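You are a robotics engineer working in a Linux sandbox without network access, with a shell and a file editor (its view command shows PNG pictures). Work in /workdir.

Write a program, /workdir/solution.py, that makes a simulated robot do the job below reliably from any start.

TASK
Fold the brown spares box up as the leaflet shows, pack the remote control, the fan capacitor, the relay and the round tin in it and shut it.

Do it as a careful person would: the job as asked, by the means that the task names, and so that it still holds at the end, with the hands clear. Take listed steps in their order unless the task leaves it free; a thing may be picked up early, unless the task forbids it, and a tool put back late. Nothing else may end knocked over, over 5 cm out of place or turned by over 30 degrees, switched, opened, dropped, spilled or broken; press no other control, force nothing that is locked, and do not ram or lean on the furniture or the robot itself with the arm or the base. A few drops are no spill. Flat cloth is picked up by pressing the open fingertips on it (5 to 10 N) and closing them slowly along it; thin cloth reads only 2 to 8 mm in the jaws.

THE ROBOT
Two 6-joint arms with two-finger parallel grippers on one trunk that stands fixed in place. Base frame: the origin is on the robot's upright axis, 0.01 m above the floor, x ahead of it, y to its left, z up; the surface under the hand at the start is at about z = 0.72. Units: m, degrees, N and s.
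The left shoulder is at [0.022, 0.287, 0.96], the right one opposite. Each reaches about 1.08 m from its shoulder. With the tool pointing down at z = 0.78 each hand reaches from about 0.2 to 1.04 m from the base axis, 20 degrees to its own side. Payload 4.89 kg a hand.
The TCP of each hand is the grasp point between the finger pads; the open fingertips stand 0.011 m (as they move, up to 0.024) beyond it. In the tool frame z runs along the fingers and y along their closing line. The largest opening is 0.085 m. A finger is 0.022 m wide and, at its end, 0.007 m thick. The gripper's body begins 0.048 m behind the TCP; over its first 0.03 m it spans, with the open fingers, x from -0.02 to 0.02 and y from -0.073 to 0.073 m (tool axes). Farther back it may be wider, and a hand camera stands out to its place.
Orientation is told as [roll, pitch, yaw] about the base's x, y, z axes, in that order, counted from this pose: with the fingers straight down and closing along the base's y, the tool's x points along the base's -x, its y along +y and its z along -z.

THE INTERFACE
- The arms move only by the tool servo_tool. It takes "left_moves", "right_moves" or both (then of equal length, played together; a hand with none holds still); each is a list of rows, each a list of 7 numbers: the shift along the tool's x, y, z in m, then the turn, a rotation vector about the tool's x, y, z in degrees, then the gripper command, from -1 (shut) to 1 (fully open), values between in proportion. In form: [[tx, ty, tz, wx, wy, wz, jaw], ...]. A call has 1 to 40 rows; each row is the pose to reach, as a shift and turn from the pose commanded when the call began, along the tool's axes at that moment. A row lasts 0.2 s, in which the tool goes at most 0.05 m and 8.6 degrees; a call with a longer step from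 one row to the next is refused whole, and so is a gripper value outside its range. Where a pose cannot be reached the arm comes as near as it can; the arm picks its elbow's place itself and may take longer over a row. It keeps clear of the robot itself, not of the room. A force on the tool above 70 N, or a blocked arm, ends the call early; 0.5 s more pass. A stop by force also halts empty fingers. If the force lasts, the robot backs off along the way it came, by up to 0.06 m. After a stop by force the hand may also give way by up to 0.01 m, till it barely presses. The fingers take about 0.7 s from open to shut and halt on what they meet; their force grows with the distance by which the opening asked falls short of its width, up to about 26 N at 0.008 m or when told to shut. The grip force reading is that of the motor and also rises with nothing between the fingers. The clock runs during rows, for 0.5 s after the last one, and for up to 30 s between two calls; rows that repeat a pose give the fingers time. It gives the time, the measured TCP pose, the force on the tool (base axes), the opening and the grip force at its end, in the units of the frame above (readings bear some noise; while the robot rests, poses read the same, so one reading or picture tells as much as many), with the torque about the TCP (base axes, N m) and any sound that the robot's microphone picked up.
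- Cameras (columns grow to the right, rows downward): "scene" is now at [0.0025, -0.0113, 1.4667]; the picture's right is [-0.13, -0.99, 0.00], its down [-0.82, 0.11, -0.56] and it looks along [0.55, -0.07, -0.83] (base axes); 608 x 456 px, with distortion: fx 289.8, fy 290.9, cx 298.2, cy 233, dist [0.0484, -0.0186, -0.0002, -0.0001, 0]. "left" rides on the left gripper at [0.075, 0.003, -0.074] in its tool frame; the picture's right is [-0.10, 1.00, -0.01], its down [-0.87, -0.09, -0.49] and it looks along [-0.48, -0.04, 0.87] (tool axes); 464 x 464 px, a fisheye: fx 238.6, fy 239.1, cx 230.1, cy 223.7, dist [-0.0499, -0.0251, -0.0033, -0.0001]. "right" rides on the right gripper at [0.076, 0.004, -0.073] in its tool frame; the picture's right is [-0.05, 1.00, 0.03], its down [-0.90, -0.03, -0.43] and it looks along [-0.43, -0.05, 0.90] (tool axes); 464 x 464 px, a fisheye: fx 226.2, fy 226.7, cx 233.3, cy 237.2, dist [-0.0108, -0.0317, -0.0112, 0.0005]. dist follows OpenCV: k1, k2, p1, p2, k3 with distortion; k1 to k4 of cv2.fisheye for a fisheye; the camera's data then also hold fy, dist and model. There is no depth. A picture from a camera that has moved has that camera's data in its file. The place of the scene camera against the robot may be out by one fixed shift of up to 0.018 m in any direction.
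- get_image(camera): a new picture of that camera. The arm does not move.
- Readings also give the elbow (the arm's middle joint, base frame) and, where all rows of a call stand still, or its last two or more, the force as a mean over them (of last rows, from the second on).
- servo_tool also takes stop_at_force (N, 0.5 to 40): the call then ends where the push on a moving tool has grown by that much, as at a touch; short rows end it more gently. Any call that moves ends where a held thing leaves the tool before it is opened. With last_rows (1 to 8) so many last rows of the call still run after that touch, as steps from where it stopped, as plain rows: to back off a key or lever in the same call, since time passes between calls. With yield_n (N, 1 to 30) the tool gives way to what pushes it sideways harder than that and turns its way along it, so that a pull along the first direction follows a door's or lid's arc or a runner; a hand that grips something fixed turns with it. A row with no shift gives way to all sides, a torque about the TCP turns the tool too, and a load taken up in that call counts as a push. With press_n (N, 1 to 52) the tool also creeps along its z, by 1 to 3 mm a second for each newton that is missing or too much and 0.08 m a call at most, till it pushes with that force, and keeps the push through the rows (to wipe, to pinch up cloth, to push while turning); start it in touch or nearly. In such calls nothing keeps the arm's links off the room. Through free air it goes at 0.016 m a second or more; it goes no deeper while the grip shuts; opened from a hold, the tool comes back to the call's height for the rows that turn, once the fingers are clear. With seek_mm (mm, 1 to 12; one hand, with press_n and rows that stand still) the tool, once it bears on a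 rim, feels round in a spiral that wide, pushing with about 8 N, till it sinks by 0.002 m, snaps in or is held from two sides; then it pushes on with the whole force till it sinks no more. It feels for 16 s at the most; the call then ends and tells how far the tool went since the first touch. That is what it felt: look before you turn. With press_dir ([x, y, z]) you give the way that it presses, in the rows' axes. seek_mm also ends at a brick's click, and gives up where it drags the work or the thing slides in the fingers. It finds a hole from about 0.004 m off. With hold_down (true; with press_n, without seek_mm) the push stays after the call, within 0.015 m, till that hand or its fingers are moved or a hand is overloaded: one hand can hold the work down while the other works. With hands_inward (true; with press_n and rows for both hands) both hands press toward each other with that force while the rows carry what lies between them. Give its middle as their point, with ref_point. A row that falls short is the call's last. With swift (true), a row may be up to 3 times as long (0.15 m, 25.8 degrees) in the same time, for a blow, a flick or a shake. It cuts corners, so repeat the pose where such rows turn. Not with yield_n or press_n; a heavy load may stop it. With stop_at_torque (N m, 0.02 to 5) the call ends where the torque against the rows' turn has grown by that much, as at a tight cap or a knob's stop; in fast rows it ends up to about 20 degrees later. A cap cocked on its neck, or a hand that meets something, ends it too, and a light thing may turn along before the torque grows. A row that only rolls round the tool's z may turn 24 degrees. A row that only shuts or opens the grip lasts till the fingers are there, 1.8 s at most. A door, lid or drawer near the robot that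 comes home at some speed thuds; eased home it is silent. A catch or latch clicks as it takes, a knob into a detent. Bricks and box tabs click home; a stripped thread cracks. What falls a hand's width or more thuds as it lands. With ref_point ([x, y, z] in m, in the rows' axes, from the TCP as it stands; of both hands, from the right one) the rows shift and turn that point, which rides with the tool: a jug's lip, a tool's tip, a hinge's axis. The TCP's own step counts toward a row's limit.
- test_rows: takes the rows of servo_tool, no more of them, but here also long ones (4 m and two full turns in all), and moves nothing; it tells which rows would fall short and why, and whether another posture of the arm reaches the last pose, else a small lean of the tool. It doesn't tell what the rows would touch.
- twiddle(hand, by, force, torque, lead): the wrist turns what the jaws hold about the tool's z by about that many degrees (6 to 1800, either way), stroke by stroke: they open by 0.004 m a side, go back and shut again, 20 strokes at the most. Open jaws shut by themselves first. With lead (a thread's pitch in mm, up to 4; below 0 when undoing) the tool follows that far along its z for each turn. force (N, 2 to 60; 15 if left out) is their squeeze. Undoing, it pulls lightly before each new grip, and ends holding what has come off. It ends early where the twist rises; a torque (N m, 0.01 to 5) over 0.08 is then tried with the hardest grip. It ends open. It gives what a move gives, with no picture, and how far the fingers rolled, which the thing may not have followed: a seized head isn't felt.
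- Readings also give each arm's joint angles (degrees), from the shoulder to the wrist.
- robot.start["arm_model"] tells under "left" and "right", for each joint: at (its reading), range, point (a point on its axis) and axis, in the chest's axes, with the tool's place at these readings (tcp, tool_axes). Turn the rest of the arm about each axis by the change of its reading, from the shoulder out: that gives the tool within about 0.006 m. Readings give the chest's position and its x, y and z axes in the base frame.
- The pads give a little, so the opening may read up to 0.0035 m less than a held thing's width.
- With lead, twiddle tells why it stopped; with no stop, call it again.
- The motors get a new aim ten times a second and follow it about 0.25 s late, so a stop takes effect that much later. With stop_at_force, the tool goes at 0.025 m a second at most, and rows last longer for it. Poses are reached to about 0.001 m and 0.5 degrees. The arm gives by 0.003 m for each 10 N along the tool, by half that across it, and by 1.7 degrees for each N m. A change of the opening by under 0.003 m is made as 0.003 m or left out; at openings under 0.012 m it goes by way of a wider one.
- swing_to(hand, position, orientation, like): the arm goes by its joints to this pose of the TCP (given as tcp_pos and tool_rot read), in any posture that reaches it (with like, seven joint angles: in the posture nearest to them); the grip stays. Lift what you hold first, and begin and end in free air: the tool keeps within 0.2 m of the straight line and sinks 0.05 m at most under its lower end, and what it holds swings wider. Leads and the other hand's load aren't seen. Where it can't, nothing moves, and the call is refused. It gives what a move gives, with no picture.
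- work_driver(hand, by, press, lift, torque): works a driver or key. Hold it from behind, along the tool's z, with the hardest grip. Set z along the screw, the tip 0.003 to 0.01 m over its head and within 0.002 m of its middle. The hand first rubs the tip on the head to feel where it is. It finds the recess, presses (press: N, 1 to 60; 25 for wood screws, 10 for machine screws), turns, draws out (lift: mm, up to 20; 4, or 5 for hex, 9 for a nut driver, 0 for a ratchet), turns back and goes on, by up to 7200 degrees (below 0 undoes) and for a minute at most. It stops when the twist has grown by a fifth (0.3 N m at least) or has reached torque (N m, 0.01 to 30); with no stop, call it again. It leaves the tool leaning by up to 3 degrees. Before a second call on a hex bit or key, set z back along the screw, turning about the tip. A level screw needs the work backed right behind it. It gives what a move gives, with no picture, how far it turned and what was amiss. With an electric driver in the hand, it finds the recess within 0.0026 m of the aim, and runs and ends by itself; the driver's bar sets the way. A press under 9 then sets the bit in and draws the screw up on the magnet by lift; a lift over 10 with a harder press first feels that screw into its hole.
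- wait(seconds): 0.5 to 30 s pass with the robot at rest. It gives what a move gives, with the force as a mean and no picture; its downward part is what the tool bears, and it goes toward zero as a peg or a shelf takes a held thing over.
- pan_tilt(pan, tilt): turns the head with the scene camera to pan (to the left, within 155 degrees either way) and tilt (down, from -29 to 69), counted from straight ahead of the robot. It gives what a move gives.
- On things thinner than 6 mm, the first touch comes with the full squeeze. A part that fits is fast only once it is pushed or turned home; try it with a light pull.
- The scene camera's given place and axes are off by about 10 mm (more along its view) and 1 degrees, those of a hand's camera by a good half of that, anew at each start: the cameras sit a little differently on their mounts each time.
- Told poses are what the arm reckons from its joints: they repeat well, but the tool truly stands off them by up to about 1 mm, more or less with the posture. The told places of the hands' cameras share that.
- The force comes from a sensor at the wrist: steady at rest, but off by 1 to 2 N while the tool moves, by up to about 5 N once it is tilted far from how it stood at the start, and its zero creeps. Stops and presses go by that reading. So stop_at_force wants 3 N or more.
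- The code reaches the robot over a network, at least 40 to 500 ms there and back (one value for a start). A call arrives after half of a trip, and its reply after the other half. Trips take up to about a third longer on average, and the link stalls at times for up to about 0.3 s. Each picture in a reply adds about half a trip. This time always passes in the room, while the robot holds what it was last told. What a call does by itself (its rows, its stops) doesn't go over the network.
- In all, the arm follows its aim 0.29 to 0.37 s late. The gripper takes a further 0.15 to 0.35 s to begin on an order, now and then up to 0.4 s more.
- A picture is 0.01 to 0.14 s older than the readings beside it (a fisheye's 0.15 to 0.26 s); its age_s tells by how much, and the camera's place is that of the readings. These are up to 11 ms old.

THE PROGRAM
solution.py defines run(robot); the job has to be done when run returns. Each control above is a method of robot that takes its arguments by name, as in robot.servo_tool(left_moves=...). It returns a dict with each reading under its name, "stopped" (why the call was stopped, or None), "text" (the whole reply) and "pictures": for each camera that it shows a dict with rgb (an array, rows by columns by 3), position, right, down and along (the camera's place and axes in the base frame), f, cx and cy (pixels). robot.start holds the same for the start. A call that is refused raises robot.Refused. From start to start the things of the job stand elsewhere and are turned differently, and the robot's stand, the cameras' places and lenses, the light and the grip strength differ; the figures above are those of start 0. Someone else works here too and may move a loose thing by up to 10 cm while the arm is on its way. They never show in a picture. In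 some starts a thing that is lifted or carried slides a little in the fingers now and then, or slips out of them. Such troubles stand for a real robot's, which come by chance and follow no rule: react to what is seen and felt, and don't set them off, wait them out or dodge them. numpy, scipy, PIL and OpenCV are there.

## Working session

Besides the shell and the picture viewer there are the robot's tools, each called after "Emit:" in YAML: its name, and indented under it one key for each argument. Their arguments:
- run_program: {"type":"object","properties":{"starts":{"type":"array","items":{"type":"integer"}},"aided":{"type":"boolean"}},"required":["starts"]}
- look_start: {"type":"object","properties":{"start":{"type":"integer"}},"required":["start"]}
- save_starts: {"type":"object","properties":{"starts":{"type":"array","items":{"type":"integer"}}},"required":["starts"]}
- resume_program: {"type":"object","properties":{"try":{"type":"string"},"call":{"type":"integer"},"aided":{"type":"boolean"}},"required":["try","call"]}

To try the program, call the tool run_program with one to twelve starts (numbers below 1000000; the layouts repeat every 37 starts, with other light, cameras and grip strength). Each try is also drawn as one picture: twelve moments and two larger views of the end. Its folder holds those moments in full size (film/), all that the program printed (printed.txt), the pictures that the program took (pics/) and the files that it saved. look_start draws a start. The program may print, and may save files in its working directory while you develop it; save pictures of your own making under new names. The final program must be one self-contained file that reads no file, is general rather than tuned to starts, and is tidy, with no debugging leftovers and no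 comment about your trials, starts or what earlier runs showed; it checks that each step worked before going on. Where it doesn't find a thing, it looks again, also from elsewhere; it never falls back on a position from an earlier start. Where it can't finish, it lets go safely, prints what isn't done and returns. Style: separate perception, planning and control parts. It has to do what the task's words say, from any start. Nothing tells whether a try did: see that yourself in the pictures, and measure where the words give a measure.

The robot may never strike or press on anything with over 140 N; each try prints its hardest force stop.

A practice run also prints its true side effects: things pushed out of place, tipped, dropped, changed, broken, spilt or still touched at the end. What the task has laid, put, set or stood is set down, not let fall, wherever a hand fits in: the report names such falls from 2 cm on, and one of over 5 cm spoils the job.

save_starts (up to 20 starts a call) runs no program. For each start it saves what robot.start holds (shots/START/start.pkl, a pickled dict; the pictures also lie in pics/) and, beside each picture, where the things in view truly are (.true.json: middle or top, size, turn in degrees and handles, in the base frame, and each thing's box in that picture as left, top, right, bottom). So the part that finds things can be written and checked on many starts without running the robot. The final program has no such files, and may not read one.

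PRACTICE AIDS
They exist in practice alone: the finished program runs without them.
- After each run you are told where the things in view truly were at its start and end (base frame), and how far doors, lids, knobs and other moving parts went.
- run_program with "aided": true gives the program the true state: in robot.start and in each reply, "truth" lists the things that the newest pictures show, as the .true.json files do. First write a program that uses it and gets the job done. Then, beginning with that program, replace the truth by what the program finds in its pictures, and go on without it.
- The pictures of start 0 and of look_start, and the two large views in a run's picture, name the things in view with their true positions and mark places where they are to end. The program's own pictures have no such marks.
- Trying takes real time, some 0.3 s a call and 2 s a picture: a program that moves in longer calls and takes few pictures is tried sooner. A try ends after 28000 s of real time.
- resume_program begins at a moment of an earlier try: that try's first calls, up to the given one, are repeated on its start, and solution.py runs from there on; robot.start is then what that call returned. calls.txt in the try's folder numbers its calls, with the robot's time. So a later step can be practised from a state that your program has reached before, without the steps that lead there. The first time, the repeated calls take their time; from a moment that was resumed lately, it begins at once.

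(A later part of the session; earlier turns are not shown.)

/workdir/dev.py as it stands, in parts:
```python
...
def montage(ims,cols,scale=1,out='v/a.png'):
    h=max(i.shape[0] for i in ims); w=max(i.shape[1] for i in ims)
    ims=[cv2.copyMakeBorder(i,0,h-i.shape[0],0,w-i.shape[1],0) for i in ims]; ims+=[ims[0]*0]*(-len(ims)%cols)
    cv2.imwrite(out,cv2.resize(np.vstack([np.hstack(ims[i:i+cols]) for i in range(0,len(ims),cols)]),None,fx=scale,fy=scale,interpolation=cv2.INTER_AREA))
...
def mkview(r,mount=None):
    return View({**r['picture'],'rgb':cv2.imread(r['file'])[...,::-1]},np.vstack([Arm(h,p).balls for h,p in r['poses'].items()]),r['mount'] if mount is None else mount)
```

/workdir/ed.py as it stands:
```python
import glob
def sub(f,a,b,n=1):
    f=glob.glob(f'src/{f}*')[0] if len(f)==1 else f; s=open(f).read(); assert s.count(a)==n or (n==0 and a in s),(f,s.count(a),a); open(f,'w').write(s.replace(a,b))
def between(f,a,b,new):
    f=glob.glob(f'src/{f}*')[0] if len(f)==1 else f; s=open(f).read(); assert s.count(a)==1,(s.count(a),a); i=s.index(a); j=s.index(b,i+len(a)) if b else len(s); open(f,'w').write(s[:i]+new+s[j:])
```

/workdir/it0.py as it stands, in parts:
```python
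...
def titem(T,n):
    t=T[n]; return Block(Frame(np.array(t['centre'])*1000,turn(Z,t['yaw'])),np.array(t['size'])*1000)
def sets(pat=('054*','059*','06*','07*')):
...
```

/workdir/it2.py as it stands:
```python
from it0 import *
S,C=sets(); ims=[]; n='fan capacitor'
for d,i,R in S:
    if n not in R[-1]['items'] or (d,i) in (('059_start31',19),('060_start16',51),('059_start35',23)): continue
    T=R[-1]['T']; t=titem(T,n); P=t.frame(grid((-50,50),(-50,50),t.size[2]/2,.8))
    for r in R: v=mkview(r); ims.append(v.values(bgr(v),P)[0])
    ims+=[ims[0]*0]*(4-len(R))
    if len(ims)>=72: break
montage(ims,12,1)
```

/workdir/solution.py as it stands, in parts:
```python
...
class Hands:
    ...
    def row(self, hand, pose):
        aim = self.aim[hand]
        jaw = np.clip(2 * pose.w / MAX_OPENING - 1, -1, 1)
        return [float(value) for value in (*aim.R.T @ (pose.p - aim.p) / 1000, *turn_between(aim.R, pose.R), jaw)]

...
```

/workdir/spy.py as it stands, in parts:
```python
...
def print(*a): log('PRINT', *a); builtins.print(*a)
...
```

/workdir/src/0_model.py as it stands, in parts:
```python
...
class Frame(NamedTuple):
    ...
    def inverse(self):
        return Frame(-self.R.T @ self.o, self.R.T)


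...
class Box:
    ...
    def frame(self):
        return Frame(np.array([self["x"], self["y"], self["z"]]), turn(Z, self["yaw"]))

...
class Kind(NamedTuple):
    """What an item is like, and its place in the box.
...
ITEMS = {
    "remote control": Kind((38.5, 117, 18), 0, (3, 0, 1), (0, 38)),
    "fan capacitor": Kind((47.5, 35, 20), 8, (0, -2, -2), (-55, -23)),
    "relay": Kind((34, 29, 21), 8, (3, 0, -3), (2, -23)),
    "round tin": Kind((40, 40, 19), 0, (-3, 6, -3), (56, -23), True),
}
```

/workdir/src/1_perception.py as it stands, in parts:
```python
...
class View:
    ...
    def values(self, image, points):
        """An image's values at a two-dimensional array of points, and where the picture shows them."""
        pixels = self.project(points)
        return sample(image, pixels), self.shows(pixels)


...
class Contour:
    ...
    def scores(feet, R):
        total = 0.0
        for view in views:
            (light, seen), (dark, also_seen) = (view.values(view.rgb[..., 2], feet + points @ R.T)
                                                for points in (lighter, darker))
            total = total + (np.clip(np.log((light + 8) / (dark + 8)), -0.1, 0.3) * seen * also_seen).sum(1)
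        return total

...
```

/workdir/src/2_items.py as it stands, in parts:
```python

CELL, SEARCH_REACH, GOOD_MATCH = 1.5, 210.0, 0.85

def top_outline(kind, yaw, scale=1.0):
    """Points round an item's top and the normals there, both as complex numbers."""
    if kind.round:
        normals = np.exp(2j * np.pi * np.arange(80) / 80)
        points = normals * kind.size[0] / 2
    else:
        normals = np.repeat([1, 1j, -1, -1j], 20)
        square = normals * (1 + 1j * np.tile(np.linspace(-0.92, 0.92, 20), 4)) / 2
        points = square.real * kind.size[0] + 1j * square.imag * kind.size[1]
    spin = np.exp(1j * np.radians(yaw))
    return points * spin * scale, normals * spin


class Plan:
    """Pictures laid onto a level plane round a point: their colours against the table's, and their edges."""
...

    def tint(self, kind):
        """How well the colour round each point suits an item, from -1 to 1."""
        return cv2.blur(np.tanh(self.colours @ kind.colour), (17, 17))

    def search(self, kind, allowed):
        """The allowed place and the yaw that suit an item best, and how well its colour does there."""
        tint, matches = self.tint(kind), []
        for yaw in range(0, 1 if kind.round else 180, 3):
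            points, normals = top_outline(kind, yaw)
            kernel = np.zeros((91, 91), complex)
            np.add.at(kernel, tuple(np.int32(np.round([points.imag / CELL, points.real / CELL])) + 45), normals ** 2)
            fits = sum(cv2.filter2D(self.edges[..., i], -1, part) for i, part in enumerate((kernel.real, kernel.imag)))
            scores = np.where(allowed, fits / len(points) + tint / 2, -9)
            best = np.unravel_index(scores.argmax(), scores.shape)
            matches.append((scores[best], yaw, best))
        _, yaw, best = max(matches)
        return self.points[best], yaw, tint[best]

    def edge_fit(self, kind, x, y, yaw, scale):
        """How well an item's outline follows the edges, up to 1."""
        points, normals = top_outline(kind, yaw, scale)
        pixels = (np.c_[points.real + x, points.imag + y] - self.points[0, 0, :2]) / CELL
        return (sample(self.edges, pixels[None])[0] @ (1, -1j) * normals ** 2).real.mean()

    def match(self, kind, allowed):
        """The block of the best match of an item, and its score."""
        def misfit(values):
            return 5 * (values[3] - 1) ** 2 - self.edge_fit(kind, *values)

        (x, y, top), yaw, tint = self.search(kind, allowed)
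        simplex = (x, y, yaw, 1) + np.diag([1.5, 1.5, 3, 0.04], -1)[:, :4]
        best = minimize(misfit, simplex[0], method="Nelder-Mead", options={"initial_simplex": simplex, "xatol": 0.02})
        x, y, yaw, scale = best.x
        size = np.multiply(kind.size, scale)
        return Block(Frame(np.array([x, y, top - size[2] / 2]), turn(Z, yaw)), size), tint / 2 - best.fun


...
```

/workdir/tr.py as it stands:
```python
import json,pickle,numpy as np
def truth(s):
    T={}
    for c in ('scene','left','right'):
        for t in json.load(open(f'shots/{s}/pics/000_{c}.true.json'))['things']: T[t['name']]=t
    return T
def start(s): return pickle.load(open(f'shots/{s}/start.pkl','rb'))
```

```bash
cd /workdir && cat src/3_strokes.py; cat dev.py
```

```text
# ======================================================================================
# Planning: strokes, as lists of moves of one hand in the box frame
# ======================================================================================

SKIM_HEIGHT, GRASP_HEIGHT = 0.7, 9.0
WALL_MIDDLE, WALL_FRONT, WALL_TOP = -68.2, -73.0, 56.4
UPPER_EDGE = (FINGER_HALF_WIDTH, 0)
ALONG_LID = axes(0, 90, 90)


class Move(NamedTuple):
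    """Poses to pass at a speed (mm/s), a pause after them, and the crease angles by then.

    A move that gauges ends pressed on flat card; the height felt there corrects the moves after it.
    """
    poses: list
    speed: float = 60.0
    dwell: float = 0.0
    folds: dict = {}
    gauges: bool = False


def lowest(pose):
    """The height of the lowest corner of the fingertips."""
    pads = placed(hand_balls(round(pose.w))[0], pose)
    return (pads[:, 2] - pads[:, 3]).min()


def standing(x, y, z, R, opening=0):
    """The hand with its fingertips over a place and their lowest corner at a height."""
    pose = tip_at((x, y, 0), R, opening)
    return pose.shifted(z=z - lowest(pose))


def gauging(x, y, R):
    """Feel the card's height, so that the fingertips can then skim the table without dragging on it."""
    above = standing(x, y, CARD + 7, R)
    return [Move([above]), Move([standing(x, y, CARD - 3.5, R)], 25, 0.5, gauges=True), Move([above])]


def touching(box, name, spot, R):
    """The shut hand on a panel's outer face, with its fingertips over a spot of the panel."""
    panel = box.panel(name)
    pads = placed(hand_balls(0)[0], tip_at((*spot, 0), panel.R.T @ R))
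    over = (pads[:, :2] @ EDGE_LINES[name][:, :2].T + EDGE_LINES[name][:, 2]).max(1) < pads[:, 3]
    return tip_at(panel((*spot, -pads[over, 2:].sum(1).max())), R)


def base_hold(y, R):
    return [Move([standing(0, y, CARD + 4, R)])]


def wall_grip(R, x=0.0, y=WALL_MIDDLE):
    pose = standing(x, y, CARD + 4, R, 9)
    return [Move([pose.jaws(30)]), Move([pose.jaws(0)])]


LOW_HOLDS = {hand: [base_hold(-45 * sign, axes(sign * (roll - toward), lean, -sign * toward))
                    for lean in (50, 40) for toward in (90, 110, 70, 55) for roll in (0, 25, 50, -50)]
             for hand, sign in SIGN.items()}
BACK_HOLDS = [base_hold(45, axes(yaw, lean, toward))
              for lean in (25, 35, 12) for toward in (150, 120, 90, 60) for yaw in (-30, -90, 30)]
WALL_GRIPS = [wall_grip(axes(yaw, lean, 180)) for lean in (0, 15, -15, 30) for yaw in (180, 0)]
SIDE_GRIPS = {f"{side}_side": [wall_grip(axes(yaw, lean, 90), sign * HALF_WIDTH, 0)
                               for lean in (0, 25, -25) for yaw in (90, -90)] for side, sign in SIGN.items()}


def grips(box):
    """The ways to take the box by a wall that stands."""
    sides = [grip for name, options in SIDE_GRIPS.items() if box[name] > 75 for grip in options]
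    return WALL_GRIPS + sides if box.locked else sides


def side_strokes(box, side, hand):
    """Lift a side by friction on its edge, a little further each time, then push it far over so that it stays up."""
    name, sign = f"{side}_side", SIGN[side]
    ears = dict.fromkeys((f"{side}_front_ear", f"{side}_back_ear"), -12)

    def at(radius, height):
        pose = tip_at((sign * (HALF_WIDTH + radius), y, 0), R, spot=(sign * FINGER_HALF_WIDTH, 0))
        return pose.shifted(z=height - lowest(pose))

    def lift(start, end, height):
        edge = WALL * cos(start)
        arc = [at(radius * cos(a), height + radius * (sin(a) - sin(start)))
               for a in steps(start, end, 3.8) for radius in [WALL - np.interp(a, (0, 8, 26, 40), (6, 10, 10, 7))]]
        return [Move([at(edge + 7, 12), at(edge + 6, 4)], 40),
                Move([at(edge + 3, height), at(edge - 6, height)], 10, folds={name: start}),
                Move(arc, folds={name: end})]

    def push(angles):
        return [touching(box.changed(**{name: a}), name, (sign * 138, y), R) for a in angles]

    for along, y, across in itertools.product((0, 8), SIGN[hand] * np.array([-10, -30, 10]), (0, 4, 8)):
        R = turn(X, SIGN[hand] * along) @ axes(0, sign * across, 180)
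        if box[name] > 50:
            moves = [Move(push(steps(box[name] - 25, 70, 10)) or push([65]))]
        elif box[name] > 6:
            moves = lift(box[name], 60, 2.5)
        else:
            moves = gauging(sign * 125, y, R) + [move for end in (20, 26, 60) for move in lift(0, end, SKIM_HEIGHT)]
        yield moves + [Move(push(steps(70, 150, 10)), 50, 10, {name: 150}),
                       Move(push(steps(150, 70, 10)), folds={name: 85, **ears})]


def ear_strokes(box, name):
    """Push an ear far round its upright crease, so that it stays square."""
    front = "front" in name
    spot = (SIGN[name.split("_")[0]] * (110 if front else 126), -108 if front else 110)
    if front:
        styles = [axes(-90 + roll, lean, -90) for lean in (25, 35, 45) for roll in (0, 15, 30)]
    else:
        styles = [axes(yaw, lean, toward) for lean in (15, 30) for toward in (100, 130, 70) for yaw in (-90, 90)]

    def push(angles):
        return [touching(box.changed(**{name: a}), name, spot, R) for a in angles]

    start, end = box[name] - 18, 148 if front else 155
    for R in styles:
        yield [Move(push([start])), Move(push(steps(start, end, 10)), 50, 4, {name: end}),
               Move(push(steps(end, 65, 10)), folds={name: 90})]


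def tipping_strokes(box):
    """Take the box by a front ear and tip it forward, so that the table bends the front panels up."""
    crease = np.array([0, -HALF_DEPTH, CARD / 2])
    for lean, side, flip in itertools.product((0, 15, 30), (RIGHT, LEFT), (0, 180)):
        sign, ear = SIGN[side], box.panel(f"{side}_front_ear")
        R = turn(Z, -sign * (90 + lean)) @ ALONG_LID @ turn(Z, flip)
        pose = ear(tip_at((sign * (HALF_WIDTH + 12), -SIDE_END - 30, CARD / 2), R))
        arc = [Frame.about(crease, X, angle)(pose) for angle in range(0, 46, 3)]
        yield [Move([pose.jaws(30)]), Move([pose]), Move(arc, dwell=1), Move(arc[::-1], folds={"front_wall": 20}),
               Move([pose.jaws(30)])]


def front_wall_strokes():
    """Get the fingers under the front panels and push the wall upright."""
    def at(radius, angle):
        place = (x, -HALF_DEPTH - radius * cos(angle), radius * sin(angle) - CARD / 2)
        return tip_at(place, axes(yaw, 45, -90), spot=UPPER_EDGE)

    for yaw, x in itertools.product((-90, -80), (0, -20)):
        yield [Move([at(135, 10), at(100, 13)]), Move([at(96, 22), at(88, 30)], 25),
               Move([at(86, a) for a in steps(30, 65, 5)], folds={"front_wall": 65}),
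               Move([at(65, 70), at(45, 75), at(41.5, 88), at(41.5, 90.7)], 30, 4, {"front_wall": 90}),
               Move([at(70, 30), at(110, 22)], 40, folds={"front_wall": 50})]


def roll_strokes(yaw):
    """One finger stands the front wall up, the other rolls its top over and the inner wall down."""
    def at(wall, rolled, lean, slack=0):
        inner = Box(front_wall=wall, wall_top=min(rolled, 90), inner_wall=max(0, rolled - 90)).panel("inner_wall")
        across, outward = np.array([0, cos(lean), sin(lean)]), -inner.R[:, 2]
        finger = inner((0, -INNER_START - 35, 0)) + outward * max(0, -FINGER_THICKNESS * outward @ across)
        opening = min(wall - 15, 58) if rolled < 80 else (finger[1] - WALL_FRONT) / across[1] + slack
        return tip_at(finger - across * opening / 2, axes(yaw, lean, -90), opening)

    def slanted(poses):
        lift = FINGER_HALF_WIDTH * abs(sin(slant))
        return [tip_at(pose.backed(lift).tip, pose.R @ turn(Y, -slant * cos(yaw)), pose.w) for pose in poses]

    paths = [[at(a, 0, 60 - a / 3) for a in range(45, 91, 5)]]
    paths += [[at(90, a + more, 30, 4) for more in (10, 20, 30)] for a in (0, 30, 60)]
    paths += [[at(90, a + more, np.interp(a + more, (110, 170), (30, 0))) for more in (5, 10, 15)]
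              for a in range(90, 150, 15)]
    for slant in (0, 12, -12, 24):
        yield [Move(slanted([at(45, 0, 45).shifted(y=-30)])), *(Move(slanted(path), 100, folds=ROLLED) for path in paths)]


ROLLED = dict.fromkeys(("left_side", "right_side", "left_front_ear", "right_front_ear", "front_wall", "wall_top",
                        "inner_wall"), 89.6)


def tab_stroke(yaw, lean):
    """Squeeze the rolled wall at its foot; then loosen and squeeze it, so that its tabs find their slots."""
    def at(height, opening):
        return tip_at((0, WALL_FRONT + max(opening, 9.7) / 2, height), axes(yaw, lean, 180), opening)

    return [Move([at(23, 26), at(12, 28)], 25, folds=ROLLED), Move([at(12, w) for w in (24, 20, 15, 10, 0)], 10),
            *(Move([at(12, 9).jaws(opening)]) for opening in (14, 0, 14))]


def top_holds(yaw):
    """Fingertips across the top of the rolled wall, by choice on the side away from the other hand's camera."""
    return [[Move([standing(sign * x, -65.5, WALL_TOP + 7, axes(90 - sign * aside + roll, lean, 90 - sign * aside))],
                  folds=ROLLED)]
            for sign in (cos(yaw), -cos(yaw)) for aside in (90, 70, 50, 30, 10) for lean in (35, 25) for x in (65, 78)
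            for roll in (90, -90, 0)]


def back_wall_strokes(box):
    """Get under the flap of the tipped box, and swing it with lid and back wall up past upright."""
    def at(angle):
        return touching(box.changed(back_wall=angle), "flap", spot, R)

    for (toward, spot), roll in itertools.product(((165, (-66, 276)), (135, (-64, 288)), (100, (-50, 290))),
                                                  (35, 90, -35, -90)):
        R = axes(toward + roll, 52, toward)
        under = at(0).shifted(z=12.5 - at(0).tip[2])
        yield [Move([under.shifted(45 * cos(toward), 45 * sin(toward))]), Move([under], 50, folds={"back_wall": 15}),
               Move([at(a) for a in steps(10, 98, 4)], 75, 5, {"back_wall": 98}),
               Move([at(a) for a in steps(98, 36, 5)], 100, folds={"back_wall": 42}),
               Move([at(36).shifted(50 * cos(toward), 50 * sin(toward))], folds={"back_wall": 42})]


def pinch_stroke(box, name, spot, R, end, dwell):
    """Take a panel by its faces, turn it about its crease and bring it back to where it will rest."""
    def at(angle, back, opening):
        return box.changed(**{name: angle}).panel(name)(tip_at((*spot, CARD / 2), R, opening).backed(back))

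    start, rest = box[name], 0.56 * end
    return [Move([at(start, 55, 30)]), Move([at(start, 0, 30), at(start, 0, 12)]), Move([at(start, 0, 12).jaws(0)]),
            Move([at(a, 0, 0) for a in steps(start, end, 6)], dwell=dwell, folds={name: end}),
            Move([at(a, 0, 0) for a in steps(end, rest, 7)], folds={name: rest}),
            Move([at(rest, 0, 0).jaws(25)]), Move([at(rest, 55, 25)])]


def wing_strokes(box, side):
    spot = (SIGN[side] * 123, LID_START + 93)
    return [pinch_stroke(box, f"{side}_wing", spot, turn(Z, -SIGN[side] * aside) @ ALONG_LID @ turn(Z, flip), 110, 0.5)
            for aside in (0, 20, 40) for flip in (0, 180)]


def wing_squeezes(box, side):
    """With one finger behind the lid, plough a half folded wing nearly flat, so that it stays square."""
    name, sign = f"{side}_wing", SIGN[side]

    def at(inward, above, below, back=0):
        R = turn(Z, -sign * np.interp(inward, (-25, 35), (5, 34))) @ ALONG_LID
        opening = above + CARD / 2 + below
        place = (sign * (WING_START - inward), LID_START + 96 + back, opening / 2 - below)
        pose = tip_at(place, R, opening, (sign * FINGER_HALF_WIDTH, 0))
        return box.panel("lid")(pose._replace(R=R @ turn(Z, flip)))

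    for flip in (0, 180):
        plough = [at(-20, 23, 6), at(-9, 29, 6), at(0, 32, 6), at(12, 31, 4)]
        yield [Move([at(-38, 21, 6, 40), at(-38, 21, 6)]), Move(plough, 25, folds={name: 112}),
               Move([at(22, 27, 2), at(29, 20, 0)], 25, folds={name: 146}),
               Move([at(34, 11, 0)], 25, 6, {name: 162}),
               Move([at(30, 40, 3), at(-20, 42, 4), at(-20, 42, 4, 40)], 50, folds={name: 92})]


def flap_strokes(box):
    return [pinch_stroke(box, "flap", (x, LID_END + 28), turn(Z, aside) @ ALONG_LID @ turn(Z, flip), 112, 3)
            for aside, x in ((45, -10), (30, -10), (60, -10), (-30, 10), (-45, 10)) for flip in (0, 180)]


def lid_strokes(box):
    """Push the lid up and over; then one finger backs the back wall while the other presses it down."""
    def behind(wall, lid, along, lean, clear=0):
        opening = np.interp(wall, (55, 90), (20, 80))
        place = box.changed(back_wall=wall, lid=lid).panel("lid")((0, LID_START + along, -clear))
        edge = opening / 2 + (FINGER_THICKNESS if lean < 180 - wall - lid else 0)
        return flipped(tip_at(place, axes(0, lean, 90), opening, (0, -edge)))

    def astride(lid, along=72):
        place = box.changed(back_wall=90, lid=lid).panel("lid")((0, LID_START + along, 0))
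        return flipped(tip_at(place, axes(0, np.degrees(np.arccos((72 - place[1]) / 80)), 90), 80, (0, -40)))

    def flipped(pose):
        return pose._replace(R=pose.R @ turn(Z, flip))

    start = box["back_wall"]
    for lean, flip in itertools.product((78, 60), (0, 180)):
        rise = [behind(start + (90 - start) * f, 14.4 * f, 115 - 34 * f, lean + (70 - lean) * f)
                for f in np.linspace(0, 1, 13)]
        over = [behind(90, a, np.interp(a, (15, 40), (81, 72)), np.interp(a, (15, 65), (70, 32)))
                for a in range(20, 61, 5)]
        yield [Move([behind(start, 0, 115, lean, 20).shifted(y=45), behind(start, 0, 115, lean, 20)]),
               Move(rise, 75, folds={"back_wall": 90, "lid": 15}), Move(over + [astride(65), astride(69)], 40, folds={"lid": 69}),
               Move([astride(a) for a in (71, 74, 77, 80)], 10, folds={"lid": 80}),
               Move([astride(a, 70) for a in (84, 87)], 15, folds={"lid": 87, "flap": 90}),
               Move([astride(a, 70) for a in range(88, 93)], 5, 0.5, {"lid": 92}),
               Move([astride(92, 70).shifted(y=12, z=40)], 50)]


def tuck_strokes(box):
    """Stand before the box while its lid is pushed over, then push the flap in behind the front wall."""
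    def at(place):
        return tip_at(place, axes(-90, 45, -90), 70, UPPER_EDGE)

    def on_flap(lid, flap, along):
        return at(box.changed(back_wall=90, lid=lid, flap=flap).panel("flap")((0, LID_END + along, 0)))

    before, stop = at((0, WALL_FRONT - 32, 45)), at((0, WALL_FRONT - 0.5, 45))
    tuck = [on_flap(69, 119, 21), on_flap(71, 116, 20), on_flap(73, 112, 19), on_flap(75, 108, 17)]
    return [[Move([before, stop], 25), Move([before, before.shifted(z=65), on_flap(67, 35, 24)]),
             Move([on_flap(67, a, 22) for a in range(50, 121, 10)], 25), Move(tuck, 10),
             Move([tuck[-1].shifted(y=-35), before], 50)]]


def grasps(name, item, others):
    """Ways to take an item from above: the room that the fingers have, the pose there and the pose in the box."""
    kind = ITEMS[name]
    turns, offsets = range(0, 180, 15 if kind.round else 90), (0, 13, -13) if item.size[1] > MAX_OPENING else (0,)
    for yaw, offset, flip, play in itertools.product(turns, offsets, (0, 180), (12, 7)):
        across_pins = yaw > 0 and not kind.round
        width = item.size[1] + 2 * kind.pins if across_pins else item.size[0]
        if width + play < MAX_OPENING:
            pick = item.frame(tip_at((0, offset, GRASP_HEIGHT - item.size[2] / 2), axes(yaw - 90 + flip), width))
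            balls = placed(np.vstack(hand_balls(round(width + play))), pick)
            room = min([item_clearance(*other, balls) for other in others] + [play / 2, 1 if across_pins else play])
            for way in (1, -1):
                x, y = kind.slot
                put = tip_at((x - way * offset, y, CARD + GRASP_HEIGHT), axes(90 - 90 * way + flip), width)
                yield room, pick.jaws(width + play), put


def item_clearance(name, item, balls):
    if ITEMS[name].round:
        return item._replace(size=item.size * Z).clearance(balls) - item.size[0] / 2
    return item.grown(Y * ITEMS[name].pins).clearance(balls)


def looking(eye, target):
    """The poses, rolled all round, in which a hand's camera sees a target from an eye."""
    for yaw in range(0, 360, 30):
        R = turn(swing(axes(yaw) @ CLEAR_SIGHT, unit(target - eye)), 1) @ axes(yaw)
        yield Pose(eye - R @ CAMERA_PLACE, R, MAX_OPENING)
import os; os.environ["OMP_NUM_THREADS"]=os.environ["OPENBLAS_NUM_THREADS"]="1"
import os,time,lib0,sys,glob,pickle
from tr import *
exec(''.join(open(f).read() for f in sorted(glob.glob('src/*.py'))))
np.set_printoptions(precision=2,suppress=True,linewidth=200)
def rpose(r,h): return Pose(np.array(r[h+'_tcp_pos'])*1000,Rotation.from_euler('xyz',r[h+'_tool_rot'],degrees=True).as_matrix()@DOWN,min(85,r[h+'_grip_width']*1000))
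def rballs(r):
    return np.vstack([np.vstack([a.pads,a.body]) for a in [Arm(h,rpose(r,h)) for h in HANDS]])
def tbox(s):
    o,R=lib0.boxpose({'truth':list(truth(s).values())}); return Box(x=o[0],y=o[1],z=o[2],yaw=np.degrees(np.arctan2(R[1,0],R[0,0])))
def montage(ims,cols,scale=1,out='v/a.png'):
    h=max(i.shape[0] for i in ims); w=max(i.shape[1] for i in ims)
    ims=[cv2.copyMakeBorder(i,0,h-i.shape[0],0,w-i.shape[1],0) for i in ims]; ims+=[ims[0]*0]*(-len(ims)%cols)
    cv2.imwrite(out,cv2.resize(np.vstack([np.hstack(ims[i:i+cols]) for i in range(0,len(ims),cols)]),None,fx=scale,fy=scale,interpolation=cv2.INTER_AREA))
def bgr(v): return np.ascontiguousarray(np.asarray(v.picture['rgb'])[...,::-1])
def draw(box,v,snap=3,scale=2):
    im=cv2.resize(bgr(v),None,fx=scale,fy=scale); c=Contour(box,v); P=lambda q:tuple(np.int32(((q+.5)*scale-.5).round()))
    for q,a in zip(c.pixels,c.against_room): cv2.circle(im,P(q),2,(0,0,255) if a else (255,0,0),-1)
    c.snap(snap)
    for q,e in zip(c.pixels,c.errors(box)): cv2.circle(im,P(q),2,(0,255,0) if abs(e)<1.2 else (0,255,255),-1)
    im[cv2.resize(v.clear,None,fx=scale,fy=scale)<.9]//=2
    return im
exec(open('spy.py').read().replace('def print(','def _p(').replace('def run(','def _run('))
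def load(d):
    d=glob.glob(f'runs/{d}')[0] if not d.startswith('runs') else d; D=pickle.load(open(d+'/dev.pkl','rb'))
    F=sorted((f for f in glob.glob(d+'/pics/*.png') if '/000_' not in f),key=lambda f:int(os.path.basename(f).split('_')[0]))[-len(D['rec']):]
    for r,f in zip(D['rec'],F): assert r['camera'] in os.path.basename(f); r['file']=f
    return D
def mkview(r,mount=None):
    return View({**r['picture'],'rgb':cv2.imread(r['file'])[...,::-1]},np.vstack([Arm(h,p).balls for h,p in r['poses'].items()]),r['mount'] if mount is None else mount)
```

```bash
cd /workdir && python3 it2.py
```

```text
(no output)
```

View /workdir/v/a.png

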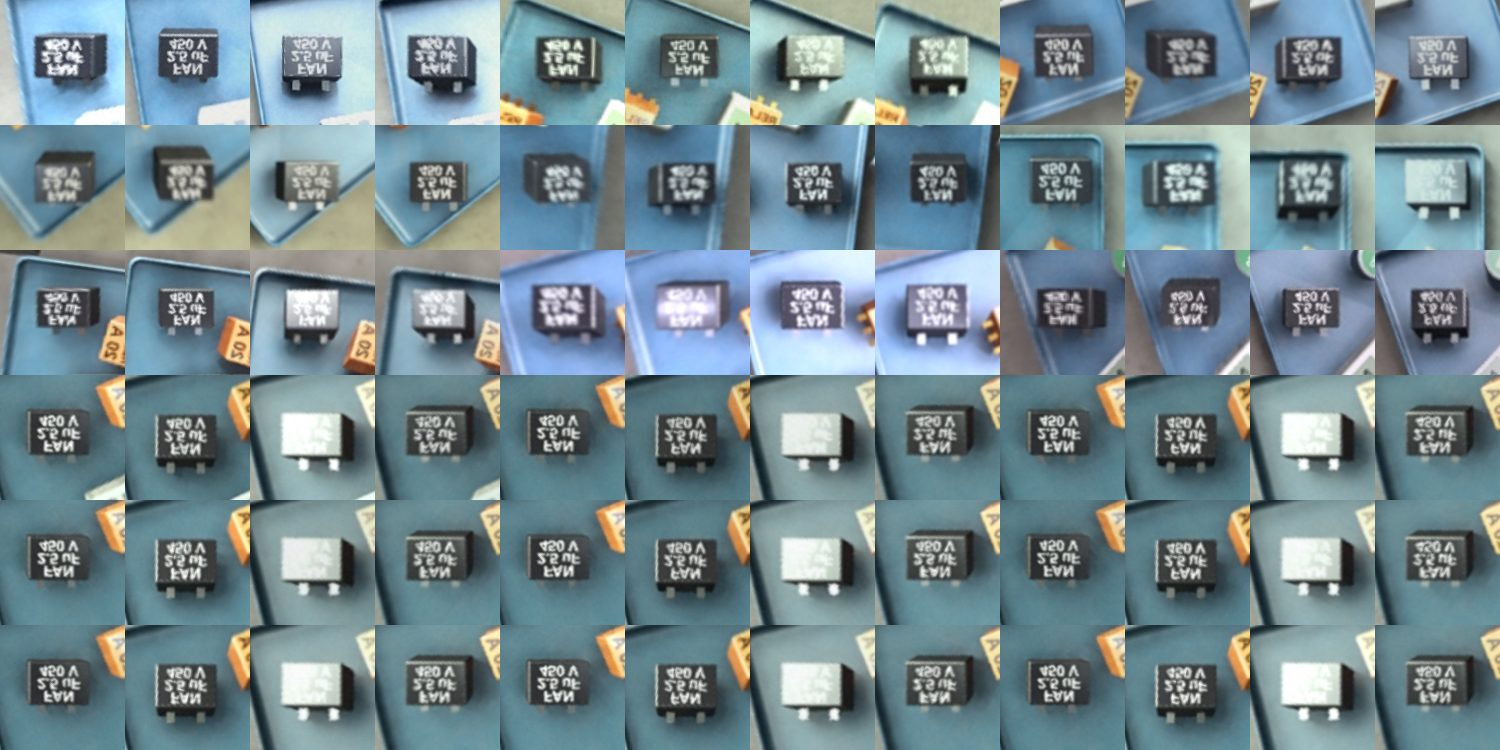

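```bash
cd /workdir && cat > it3.py <<'E'
from it0 import *
S,C=sets(); n='fan capacitor'; K=ITEMS[n]; ims=[]; seen=set()
for d,i,R in S:
    if n not in R[-1]['items'] or d in seen: continue
    seen.add(d)
    T=R[-1]['T']; views=[mkview(r) for r in R]; fl=R[-1]['args'][0].frame.o-Z*2; t=titem(T,n); c=t.frame((0,-4,0)); c[2]=fl[2]+20
    p=Plan(views,c,60); yaw=T[n]['yaw']
    b=max((p.edge_fit(K,c[0]+dx,c[1]+dy,yaw,s),dx,dy,s) for dx in (-2,-1,0,1,2) for dy in (-2,-1,0,1,2) for s in np.arange(.88,1.12,.03))
    print(d,np.round(b,2),round(t.size[0]/47.5,2),'tint',p.tint(K)[40,40].round(2),'col',p.colours[32:48,32:48].mean((0,1)).round(2).tolist(),'top',(t.frame.o[2]+t.size[2]/2-c[2]).round(1))
    e=np.hypot(*np.moveaxis(p.edges,-1,0)); ims+=[np.uint8(np.dstack([e*255]*3)),np.uint8(np.clip(128+100*p.colours[...,::-1],0,255))]
montage(ims,10,2)
E
python3 it3.py
```

```text
054_start0 [0.7 1.  1.  0.9] 1.01 tint 0.63 col [-0.14000000059604645, -0.25999999046325684, -0.3100000023841858] top -0.5
054_start4 [0.7 0.  1.  0.9] 0.99 tint 0.02 col [0.10000000149011612, -0.05000000074505806, -0.029999999329447746] top -1.5
059_start15 [0.6 0.  1.  0.9] 1.01 tint 0.15 col [0.09000000357627869, -0.05999999865889549, -0.09000000357627869] top -0.2
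059_start19 [0.6 2.  0.  0.9] 0.95 tint 0.31 col [0.019999999552965164, -0.12999999523162842, -0.09000000357627869] top 0.0
059_start20 [ 0.6 -1.   0.   0.9] 0.97 tint 0.1 col [0.20000000298023224, 0.0, -0.10999999940395355] top -0.9
059_start21 [0.7 1.  0.  1. ] 1.05 tint 0.17 col [0.029999999329447746, -0.07000000029802322, -0.07999999821186066] top -0.9
059_start31 [0.7 0.  0.  0.9] 0.91 tint 0.01 col [0.15000000596046448, -0.019999999552965164, -0.009999999776482582] top 0.6
059_start35 [ 0.7  0.  -2.   1. ] 1.07 tint 0.29 col [0.05000000074505806, -0.05000000074505806, -0.12999999523162842] top 0.8
059_start42 [ 0.6  1.  -1.   0.9] 0.95 tint 0.2 col [0.07000000029802322, -0.03999999910593033, -0.12999999523162842] top 0.8
059_start55 [0.7 2.  0.  1. ] 1.03 tint -0.01 col [0.2199999988079071, 0.0, -0.03999999910593033] top -0.5
059_start59 [0.7 1.  1.  0.9] 1.05 tint -0.26 col [0.11999999731779099, 0.05999999865889549, 0.09000000357627869] top 0.1
059_start61 [0.7 2.  0.  0.9] 0.97 tint -0.04 col [0.1599999964237213, -0.029999999329447746, -0.009999999776482582] top 0.7
060_start11 [0.7 0.  1.  1. ] 1.03 tint -0.26 col [0.20999999344348907, 0.05000000074505806, 0.11999999731779099] top 1.3
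060_start16 [0.7 0.  1.  0.9] 1.01 tint -0.22 col [0.20000000298023224, 0.07999999821186066, 0.03999999910593033] top -0.8
060_start18 [ 0.7  0.  -2.   1. ] 1.03 tint -0.02 col [0.20999999344348907, 0.019999999552965164, -0.05000000074505806] top -0.3
060_start22 [ 0.7  1.  -1.   0.9] 1.05 tint -0.18 col [0.10000000149011612, 0.05000000074505806, 0.07999999821186066] top -0.6
```

View /workdir/v/a.png

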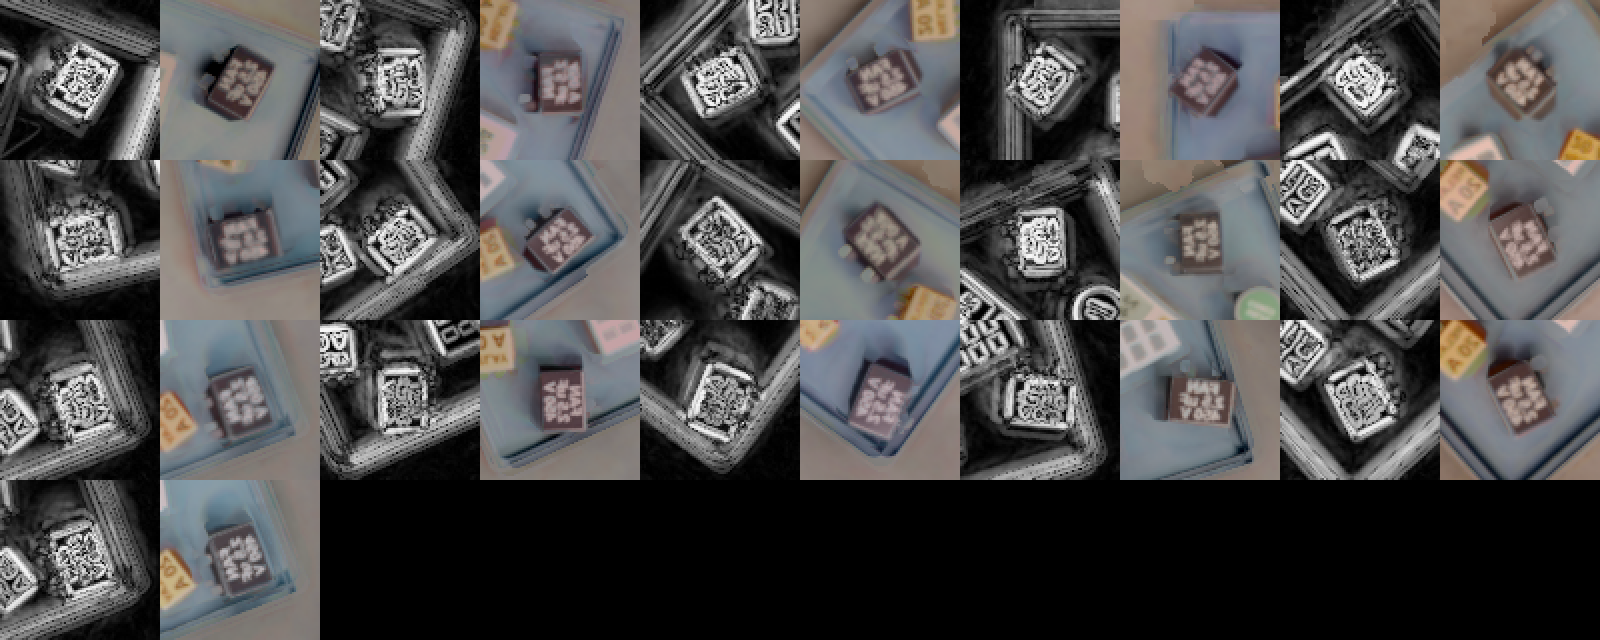

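```bash
cd /workdir && cat > e.py <<'E'
from ed import *
between('2','    def tint(self, kind):','    def search(self','''    def likeness(self, kind):
        """How well the colour round each point suits an item, and how much print there is."""
        def mean(image):
            return cv2.blur(image, (17, 17))

        tint = cv2.morphologyEx(np.tanh(self.colours @ kind.colour), cv2.MORPH_CLOSE, np.ones((7, 7)))
        unaligned = mean(np.linalg.norm(self.edges, axis=2)) - np.linalg.norm(mean(self.edges), axis=2)
        return mean(tint) / 2 + unaligned

''')
sub('2','tint, matches = self.tint(kind), []','likeness, matches = self.likeness(kind), []')
sub('2','fits / len(points) + tint / 2','fits / len(points) + likeness')
sub('2','yaw, tint[best]','yaw, likeness[best]')
sub('2','and how well its colour does there','and the likeness there')
sub('2','yaw, tint = self.search','yaw, likeness = self.search')
sub('2','tint / 2 - best.fun','likeness - best.fun')
sub('0','''    "fan capacitor": Kind((47.5, 35, 20), 8, (0, -2, -2), (-55, -23)),
''','')
sub('0','''(56, -23), True),
''','''(56, -23), True),
    "fan capacitor": Kind((47.5, 35, 20), 8, (0, -2, -2), (-55, -23)),
''')
E
python3 e.py; sed -i 's/W=R\[-1\]\[.items.\];/W=[n for n in ITEMS if n in R[-1]["items"]];/' it1.py; python3 it1.py
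```

```text
remote control median [ 0.4 -0.7 -0.3 -0.1 -0.6 -1.4] mad [1.6 1.3 0.7 0.3 0.3 1. ] scores [1.17, 1.33, 1.35, 1.53] false [1.12, 1.12, 1.15, 1.21]
    059_start31 13 (2.9 -6.4 -0.6 0.4 3.5 11.1) 1.41
    059_start31 19 (2.7 -6.5 -0.6 0.3 3.6 11.4) 1.36
    059_start59 13 (2.8 -1.4 -0.3 -0.2 -0.6 -1.4) 1.63
relay median [-0.4 -4.1 -1.1  0.3  0.  -8.2] mad [0.2 1.9 0.5 0.4 0.3 0.4] scores [1.3, 1.37, 1.41, 1.63] false [1.03, 1.06, 1.08, 1.17]
    059_start59 13 (2.1 -4.5 -0.9 0.4 -0.1 -8.2) 1.7
    059_start61 13 (1.8 -3.4 -0.3 -0.4 -0.1 -8.4) 1.72
    060_start22 55 (2.1 -3.6 -0.2 0.3 -0.1 -8.2) 1.74
round tin median [ 0.7  0.5  0.5  0.  -0.7 -0.7] mad [1.8 1.9 0.2 0.  1.  1. ] scores [1.16, 1.23, 1.26, 1.44] false [1.15, 1.17, 1.18, 1.19]
    054_start4 32 (1.7 0.0 1.7 0.0 -4.0 -4.0) 1.29
    059_start19 13 (-1.4 -1.6 -0.8 0.0 -3.9 -3.9) 1.23
    059_start21 13 (1.9 -2.2 0.1 0.0 -0.7 -0.7) 1.26
    059_start55 13 (2.6 1.8 0.5 0.0 -4.1 -4.1) 1.43
    059_start55 20 (2.4 1.7 0.5 0.0 -4.0 -4.0) 1.42
    059_start55 25 (2.7 1.7 0.5 0.0 -4.0 -4.0) 1.44
    059_start55 30 (2.5 1.8 0.5 0.0 -4.1 -4.1) 1.42
    059_start55 35 (2.4 2.1 0.5 0.0 -4.2 -4.2) 1.44
    059_start55 40 (2.4 1.9 0.5 0.0 -4.1 -4.1) 1.43
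    059_start55 45 (2.5 1.9 0.5 0.0 -4.1 -4.1) 1.44
    059_start55 50 (2.6 1.8 0.5 0.0 -4.1 -4.1) 1.43
    059_start55 55 (2.6 1.9 0.5 0.0 -4.1 -4.1) 1.44
    059_start59 13 (-1.6 2.7 -0.4 0.0 -0.1 -0.1) 1.45
    059_start61 13 (0.2 1.9 0.5 0.0 -4.8 -4.8) 1.41
    060_start16 43 (-1.4 -1.1 -0.2 0.0 0.1 0.1) 1.52
    060_start16 51 (-1.4 -1.1 -0.2 0.0 0.1 0.1) 1.52
    060_start18 37 (2.7 -1.3 0.5 0.0 -4.8 -4.8) 1.44
    060_start22 55 (-1.5 2.3 0.4 0.0 -0.4 -0.4) 1.57
fan capacitor median [-0.7 -4.1  0.3 -0.3 -2.5 -9.7] mad [0.9 1.5 0.3 0.6 0.7 0.5] scores [1.4, 1.45, 1.48, 1.57] false [1.43, 1.44, 1.46, 1.53]
    059_start31 13 (2.8 -4.1 -0.5 0.6 4.1 -4.3) 1.49
    059_start31 19 (3.0 -3.8 -0.4 0.0 3.9 -4.5) 1.48
    060_start18 37 (1.7 -4.0 -0.0 -0.3 -2.5 -9.7) 1.65
```

```bash
cd /workdir && cat > e.py <<'E'
from ed import *
sub('2','points = normals * kind.size[0] / 2','points = normals * kind.size[0] / 2 * np.tile([1, LABEL_SHARE], 40)')
sub('2','CELL, SEARCH_REACH, GOOD_MATCH = 1.5, 210.0, 0.85','CELL, SEARCH_REACH, GOOD_MATCH, LABEL_SHARE = 1.5, 210.0, 0.85, 0.9')
sub('2','''        for yaw in range(0, 1 if kind.round else 180, 3):
            points, normals = top_outline(kind, yaw)''','''        for yaw, scale in itertools.product(range(0, 1 if kind.round else 180, 3), (0.92, 0.98, 1.04)):
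            points, normals = top_outline(kind, yaw, scale)''')
sub('2','''            matches.append((scores[best], yaw, best))
        _, yaw, best = max(matches)
        return self.points[best], yaw, likeness[best]''','''            matches.append((scores[best], yaw, scale, best))
        _, yaw, scale, best = max(matches)
        return self.points[best], yaw, scale, likeness[best]''')
sub('2','yaw, likeness = self.search','yaw, scale, likeness = self.search')
sub('2','simplex = (x, y, yaw, 1) + np.diag([1.5, 1.5, 3, 0.04], -1)','simplex = (x, y, yaw, scale) + np.diag([1, 1, 2, 0.03], -1)')
sub('2','The allowed place and the yaw that','The allowed place, the yaw and the scale that')
sub('2','''        def misfit(values):
            return 5 * (values[3] - 1) ** 2 - self.edge_fit(kind, *values)
''','''        def misfit(values):
            return (values[3] - 1) ** 2 - self.edge_fit(kind, *values)
''')
sub('0','(0, -2, -2)','(-2, -2, 0)')
E
python3 e.py; cat > it4.py <<'E'
from it0 import *
from multiprocessing import Pool
S,C=sets(); seen={}
for s in S: seen.setdefault(s[0],s)
S=list(seen.values())
def one(k):
    d,i,R=S[k]; T=R[-1]['T']; views=[mkview(r) for r in R]; fl=R[-1]['args'][0]
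    if isinstance(fl,Block): fl=fl.frame.o-Z*2
    M=[]
    for n in ITEMS:
        p=Plan(views,fl+Z*ITEMS[n].size,SEARCH_REACH); ins=[(abs(titem(T,m).frame.inverse()(p.points))<titem(T,m).size/2+10).all(2) for m in ITEMS]; row=[]
        for a in ins+[~np.any(ins,0)]:
            b,sc=p.match(ITEMS[n],a); ij=tuple(np.int32(np.round((b.frame.o-p.points[0,0])[1::-1]/CELL)).clip(0,279))
            un=(cv2.blur(np.linalg.norm(p.edges,axis=2),(17,17))-np.linalg.norm(cv2.blur(p.edges,(17,17)),axis=2))[ij]; lk=p.likeness(ITEMS[n])[ij]
            row.append((sc,sc-lk,(lk-un)*2,un))
        M.append(row)
    return M
with Pool(2) as p: M=np.array(p.map(one,range(len(S)),1))
np.set_printoptions(precision=2)
for a,n in enumerate(ITEMS):
    print(n)
    for b,m in enumerate([*ITEMS,'none']): print(f'   {m:15}',M[:,a,b].min(0),M[:,a,b].max(0),'' if b>3 else (M[:,b,b,0]-M[:,a,b,0]).min().round(2))
E
time python3 it4.py
```

```text
remote control
   remote control  [1.15 0.58 0.77 0.16] [1.75 0.85 0.99 0.41] 0.0
   relay           [ 0.82  0.1  -0.34  0.24] [1.18 0.93 0.86 0.49] 0.35
   round tin       [ 0.52  0.14 -0.34  0.2 ] [1.   0.51 0.8  0.48] 0.35
   fan capacitor   [ 0.59  0.14 -0.23  0.31] [1.12 0.39 0.84 0.59] 0.54
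   none            [0.28 0.02 0.26 0.  ] [0.63 0.36 0.96 0.14] 
relay
   remote control  [ 0.71  0.42 -0.15  0.21] [1.08 0.68 0.46 0.4 ] 0.29
   relay           [1.32 0.64 0.65 0.22] [1.75 0.83 0.99 0.49] 0.0
   round tin       [ 0.33  0.15 -0.61  0.14] [0.95 0.63 0.82 0.3 ] 0.54
   fan capacitor   [ 0.8   0.5  -0.37  0.34] [ 1.16  0.61 -0.05  0.67] 0.47
   none            [0.42 0.01 0.21 0.02] [0.66 0.3  0.87 0.17] 
round tin
   remote control  [ 0.51  0.2  -0.06  0.24] [1.15 0.52 0.61 0.49] 0.44
   relay           [ 0.65  0.35 -0.05  0.2 ] [1.25 0.56 0.83 0.41] 0.39
   round tin       [1.09 0.56 0.73 0.13] [1.5  0.81 0.97 0.27] 0.0
   fan capacitor   [ 0.64  0.32 -0.31  0.37] [1.02 0.49 0.19 0.64] 0.65
   none            [0.39 0.07 0.1  0.04] [0.7  0.51 0.91 0.24] 
fan capacitor
   remote control  [ 0.58  0.08 -0.66  0.05] [1.04 0.77 0.89 0.41] 0.41
   relay           [ 0.75  0.12 -0.57  0.16] [1.36 0.76 0.96 0.5 ] 0.36
   round tin       [0.48 0.09 0.07 0.05] [0.96 0.5  0.91 0.41] 0.25
   fan capacitor   [1.47 0.56 0.83 0.38] [1.76 0.74 0.98 0.69] 0.0
   none            [0.66 0.05 0.65 0.02] [0.95 0.6  1.   0.28] 
real	3m14.774s
user	6m16.259s
sys	0m0.287s
```

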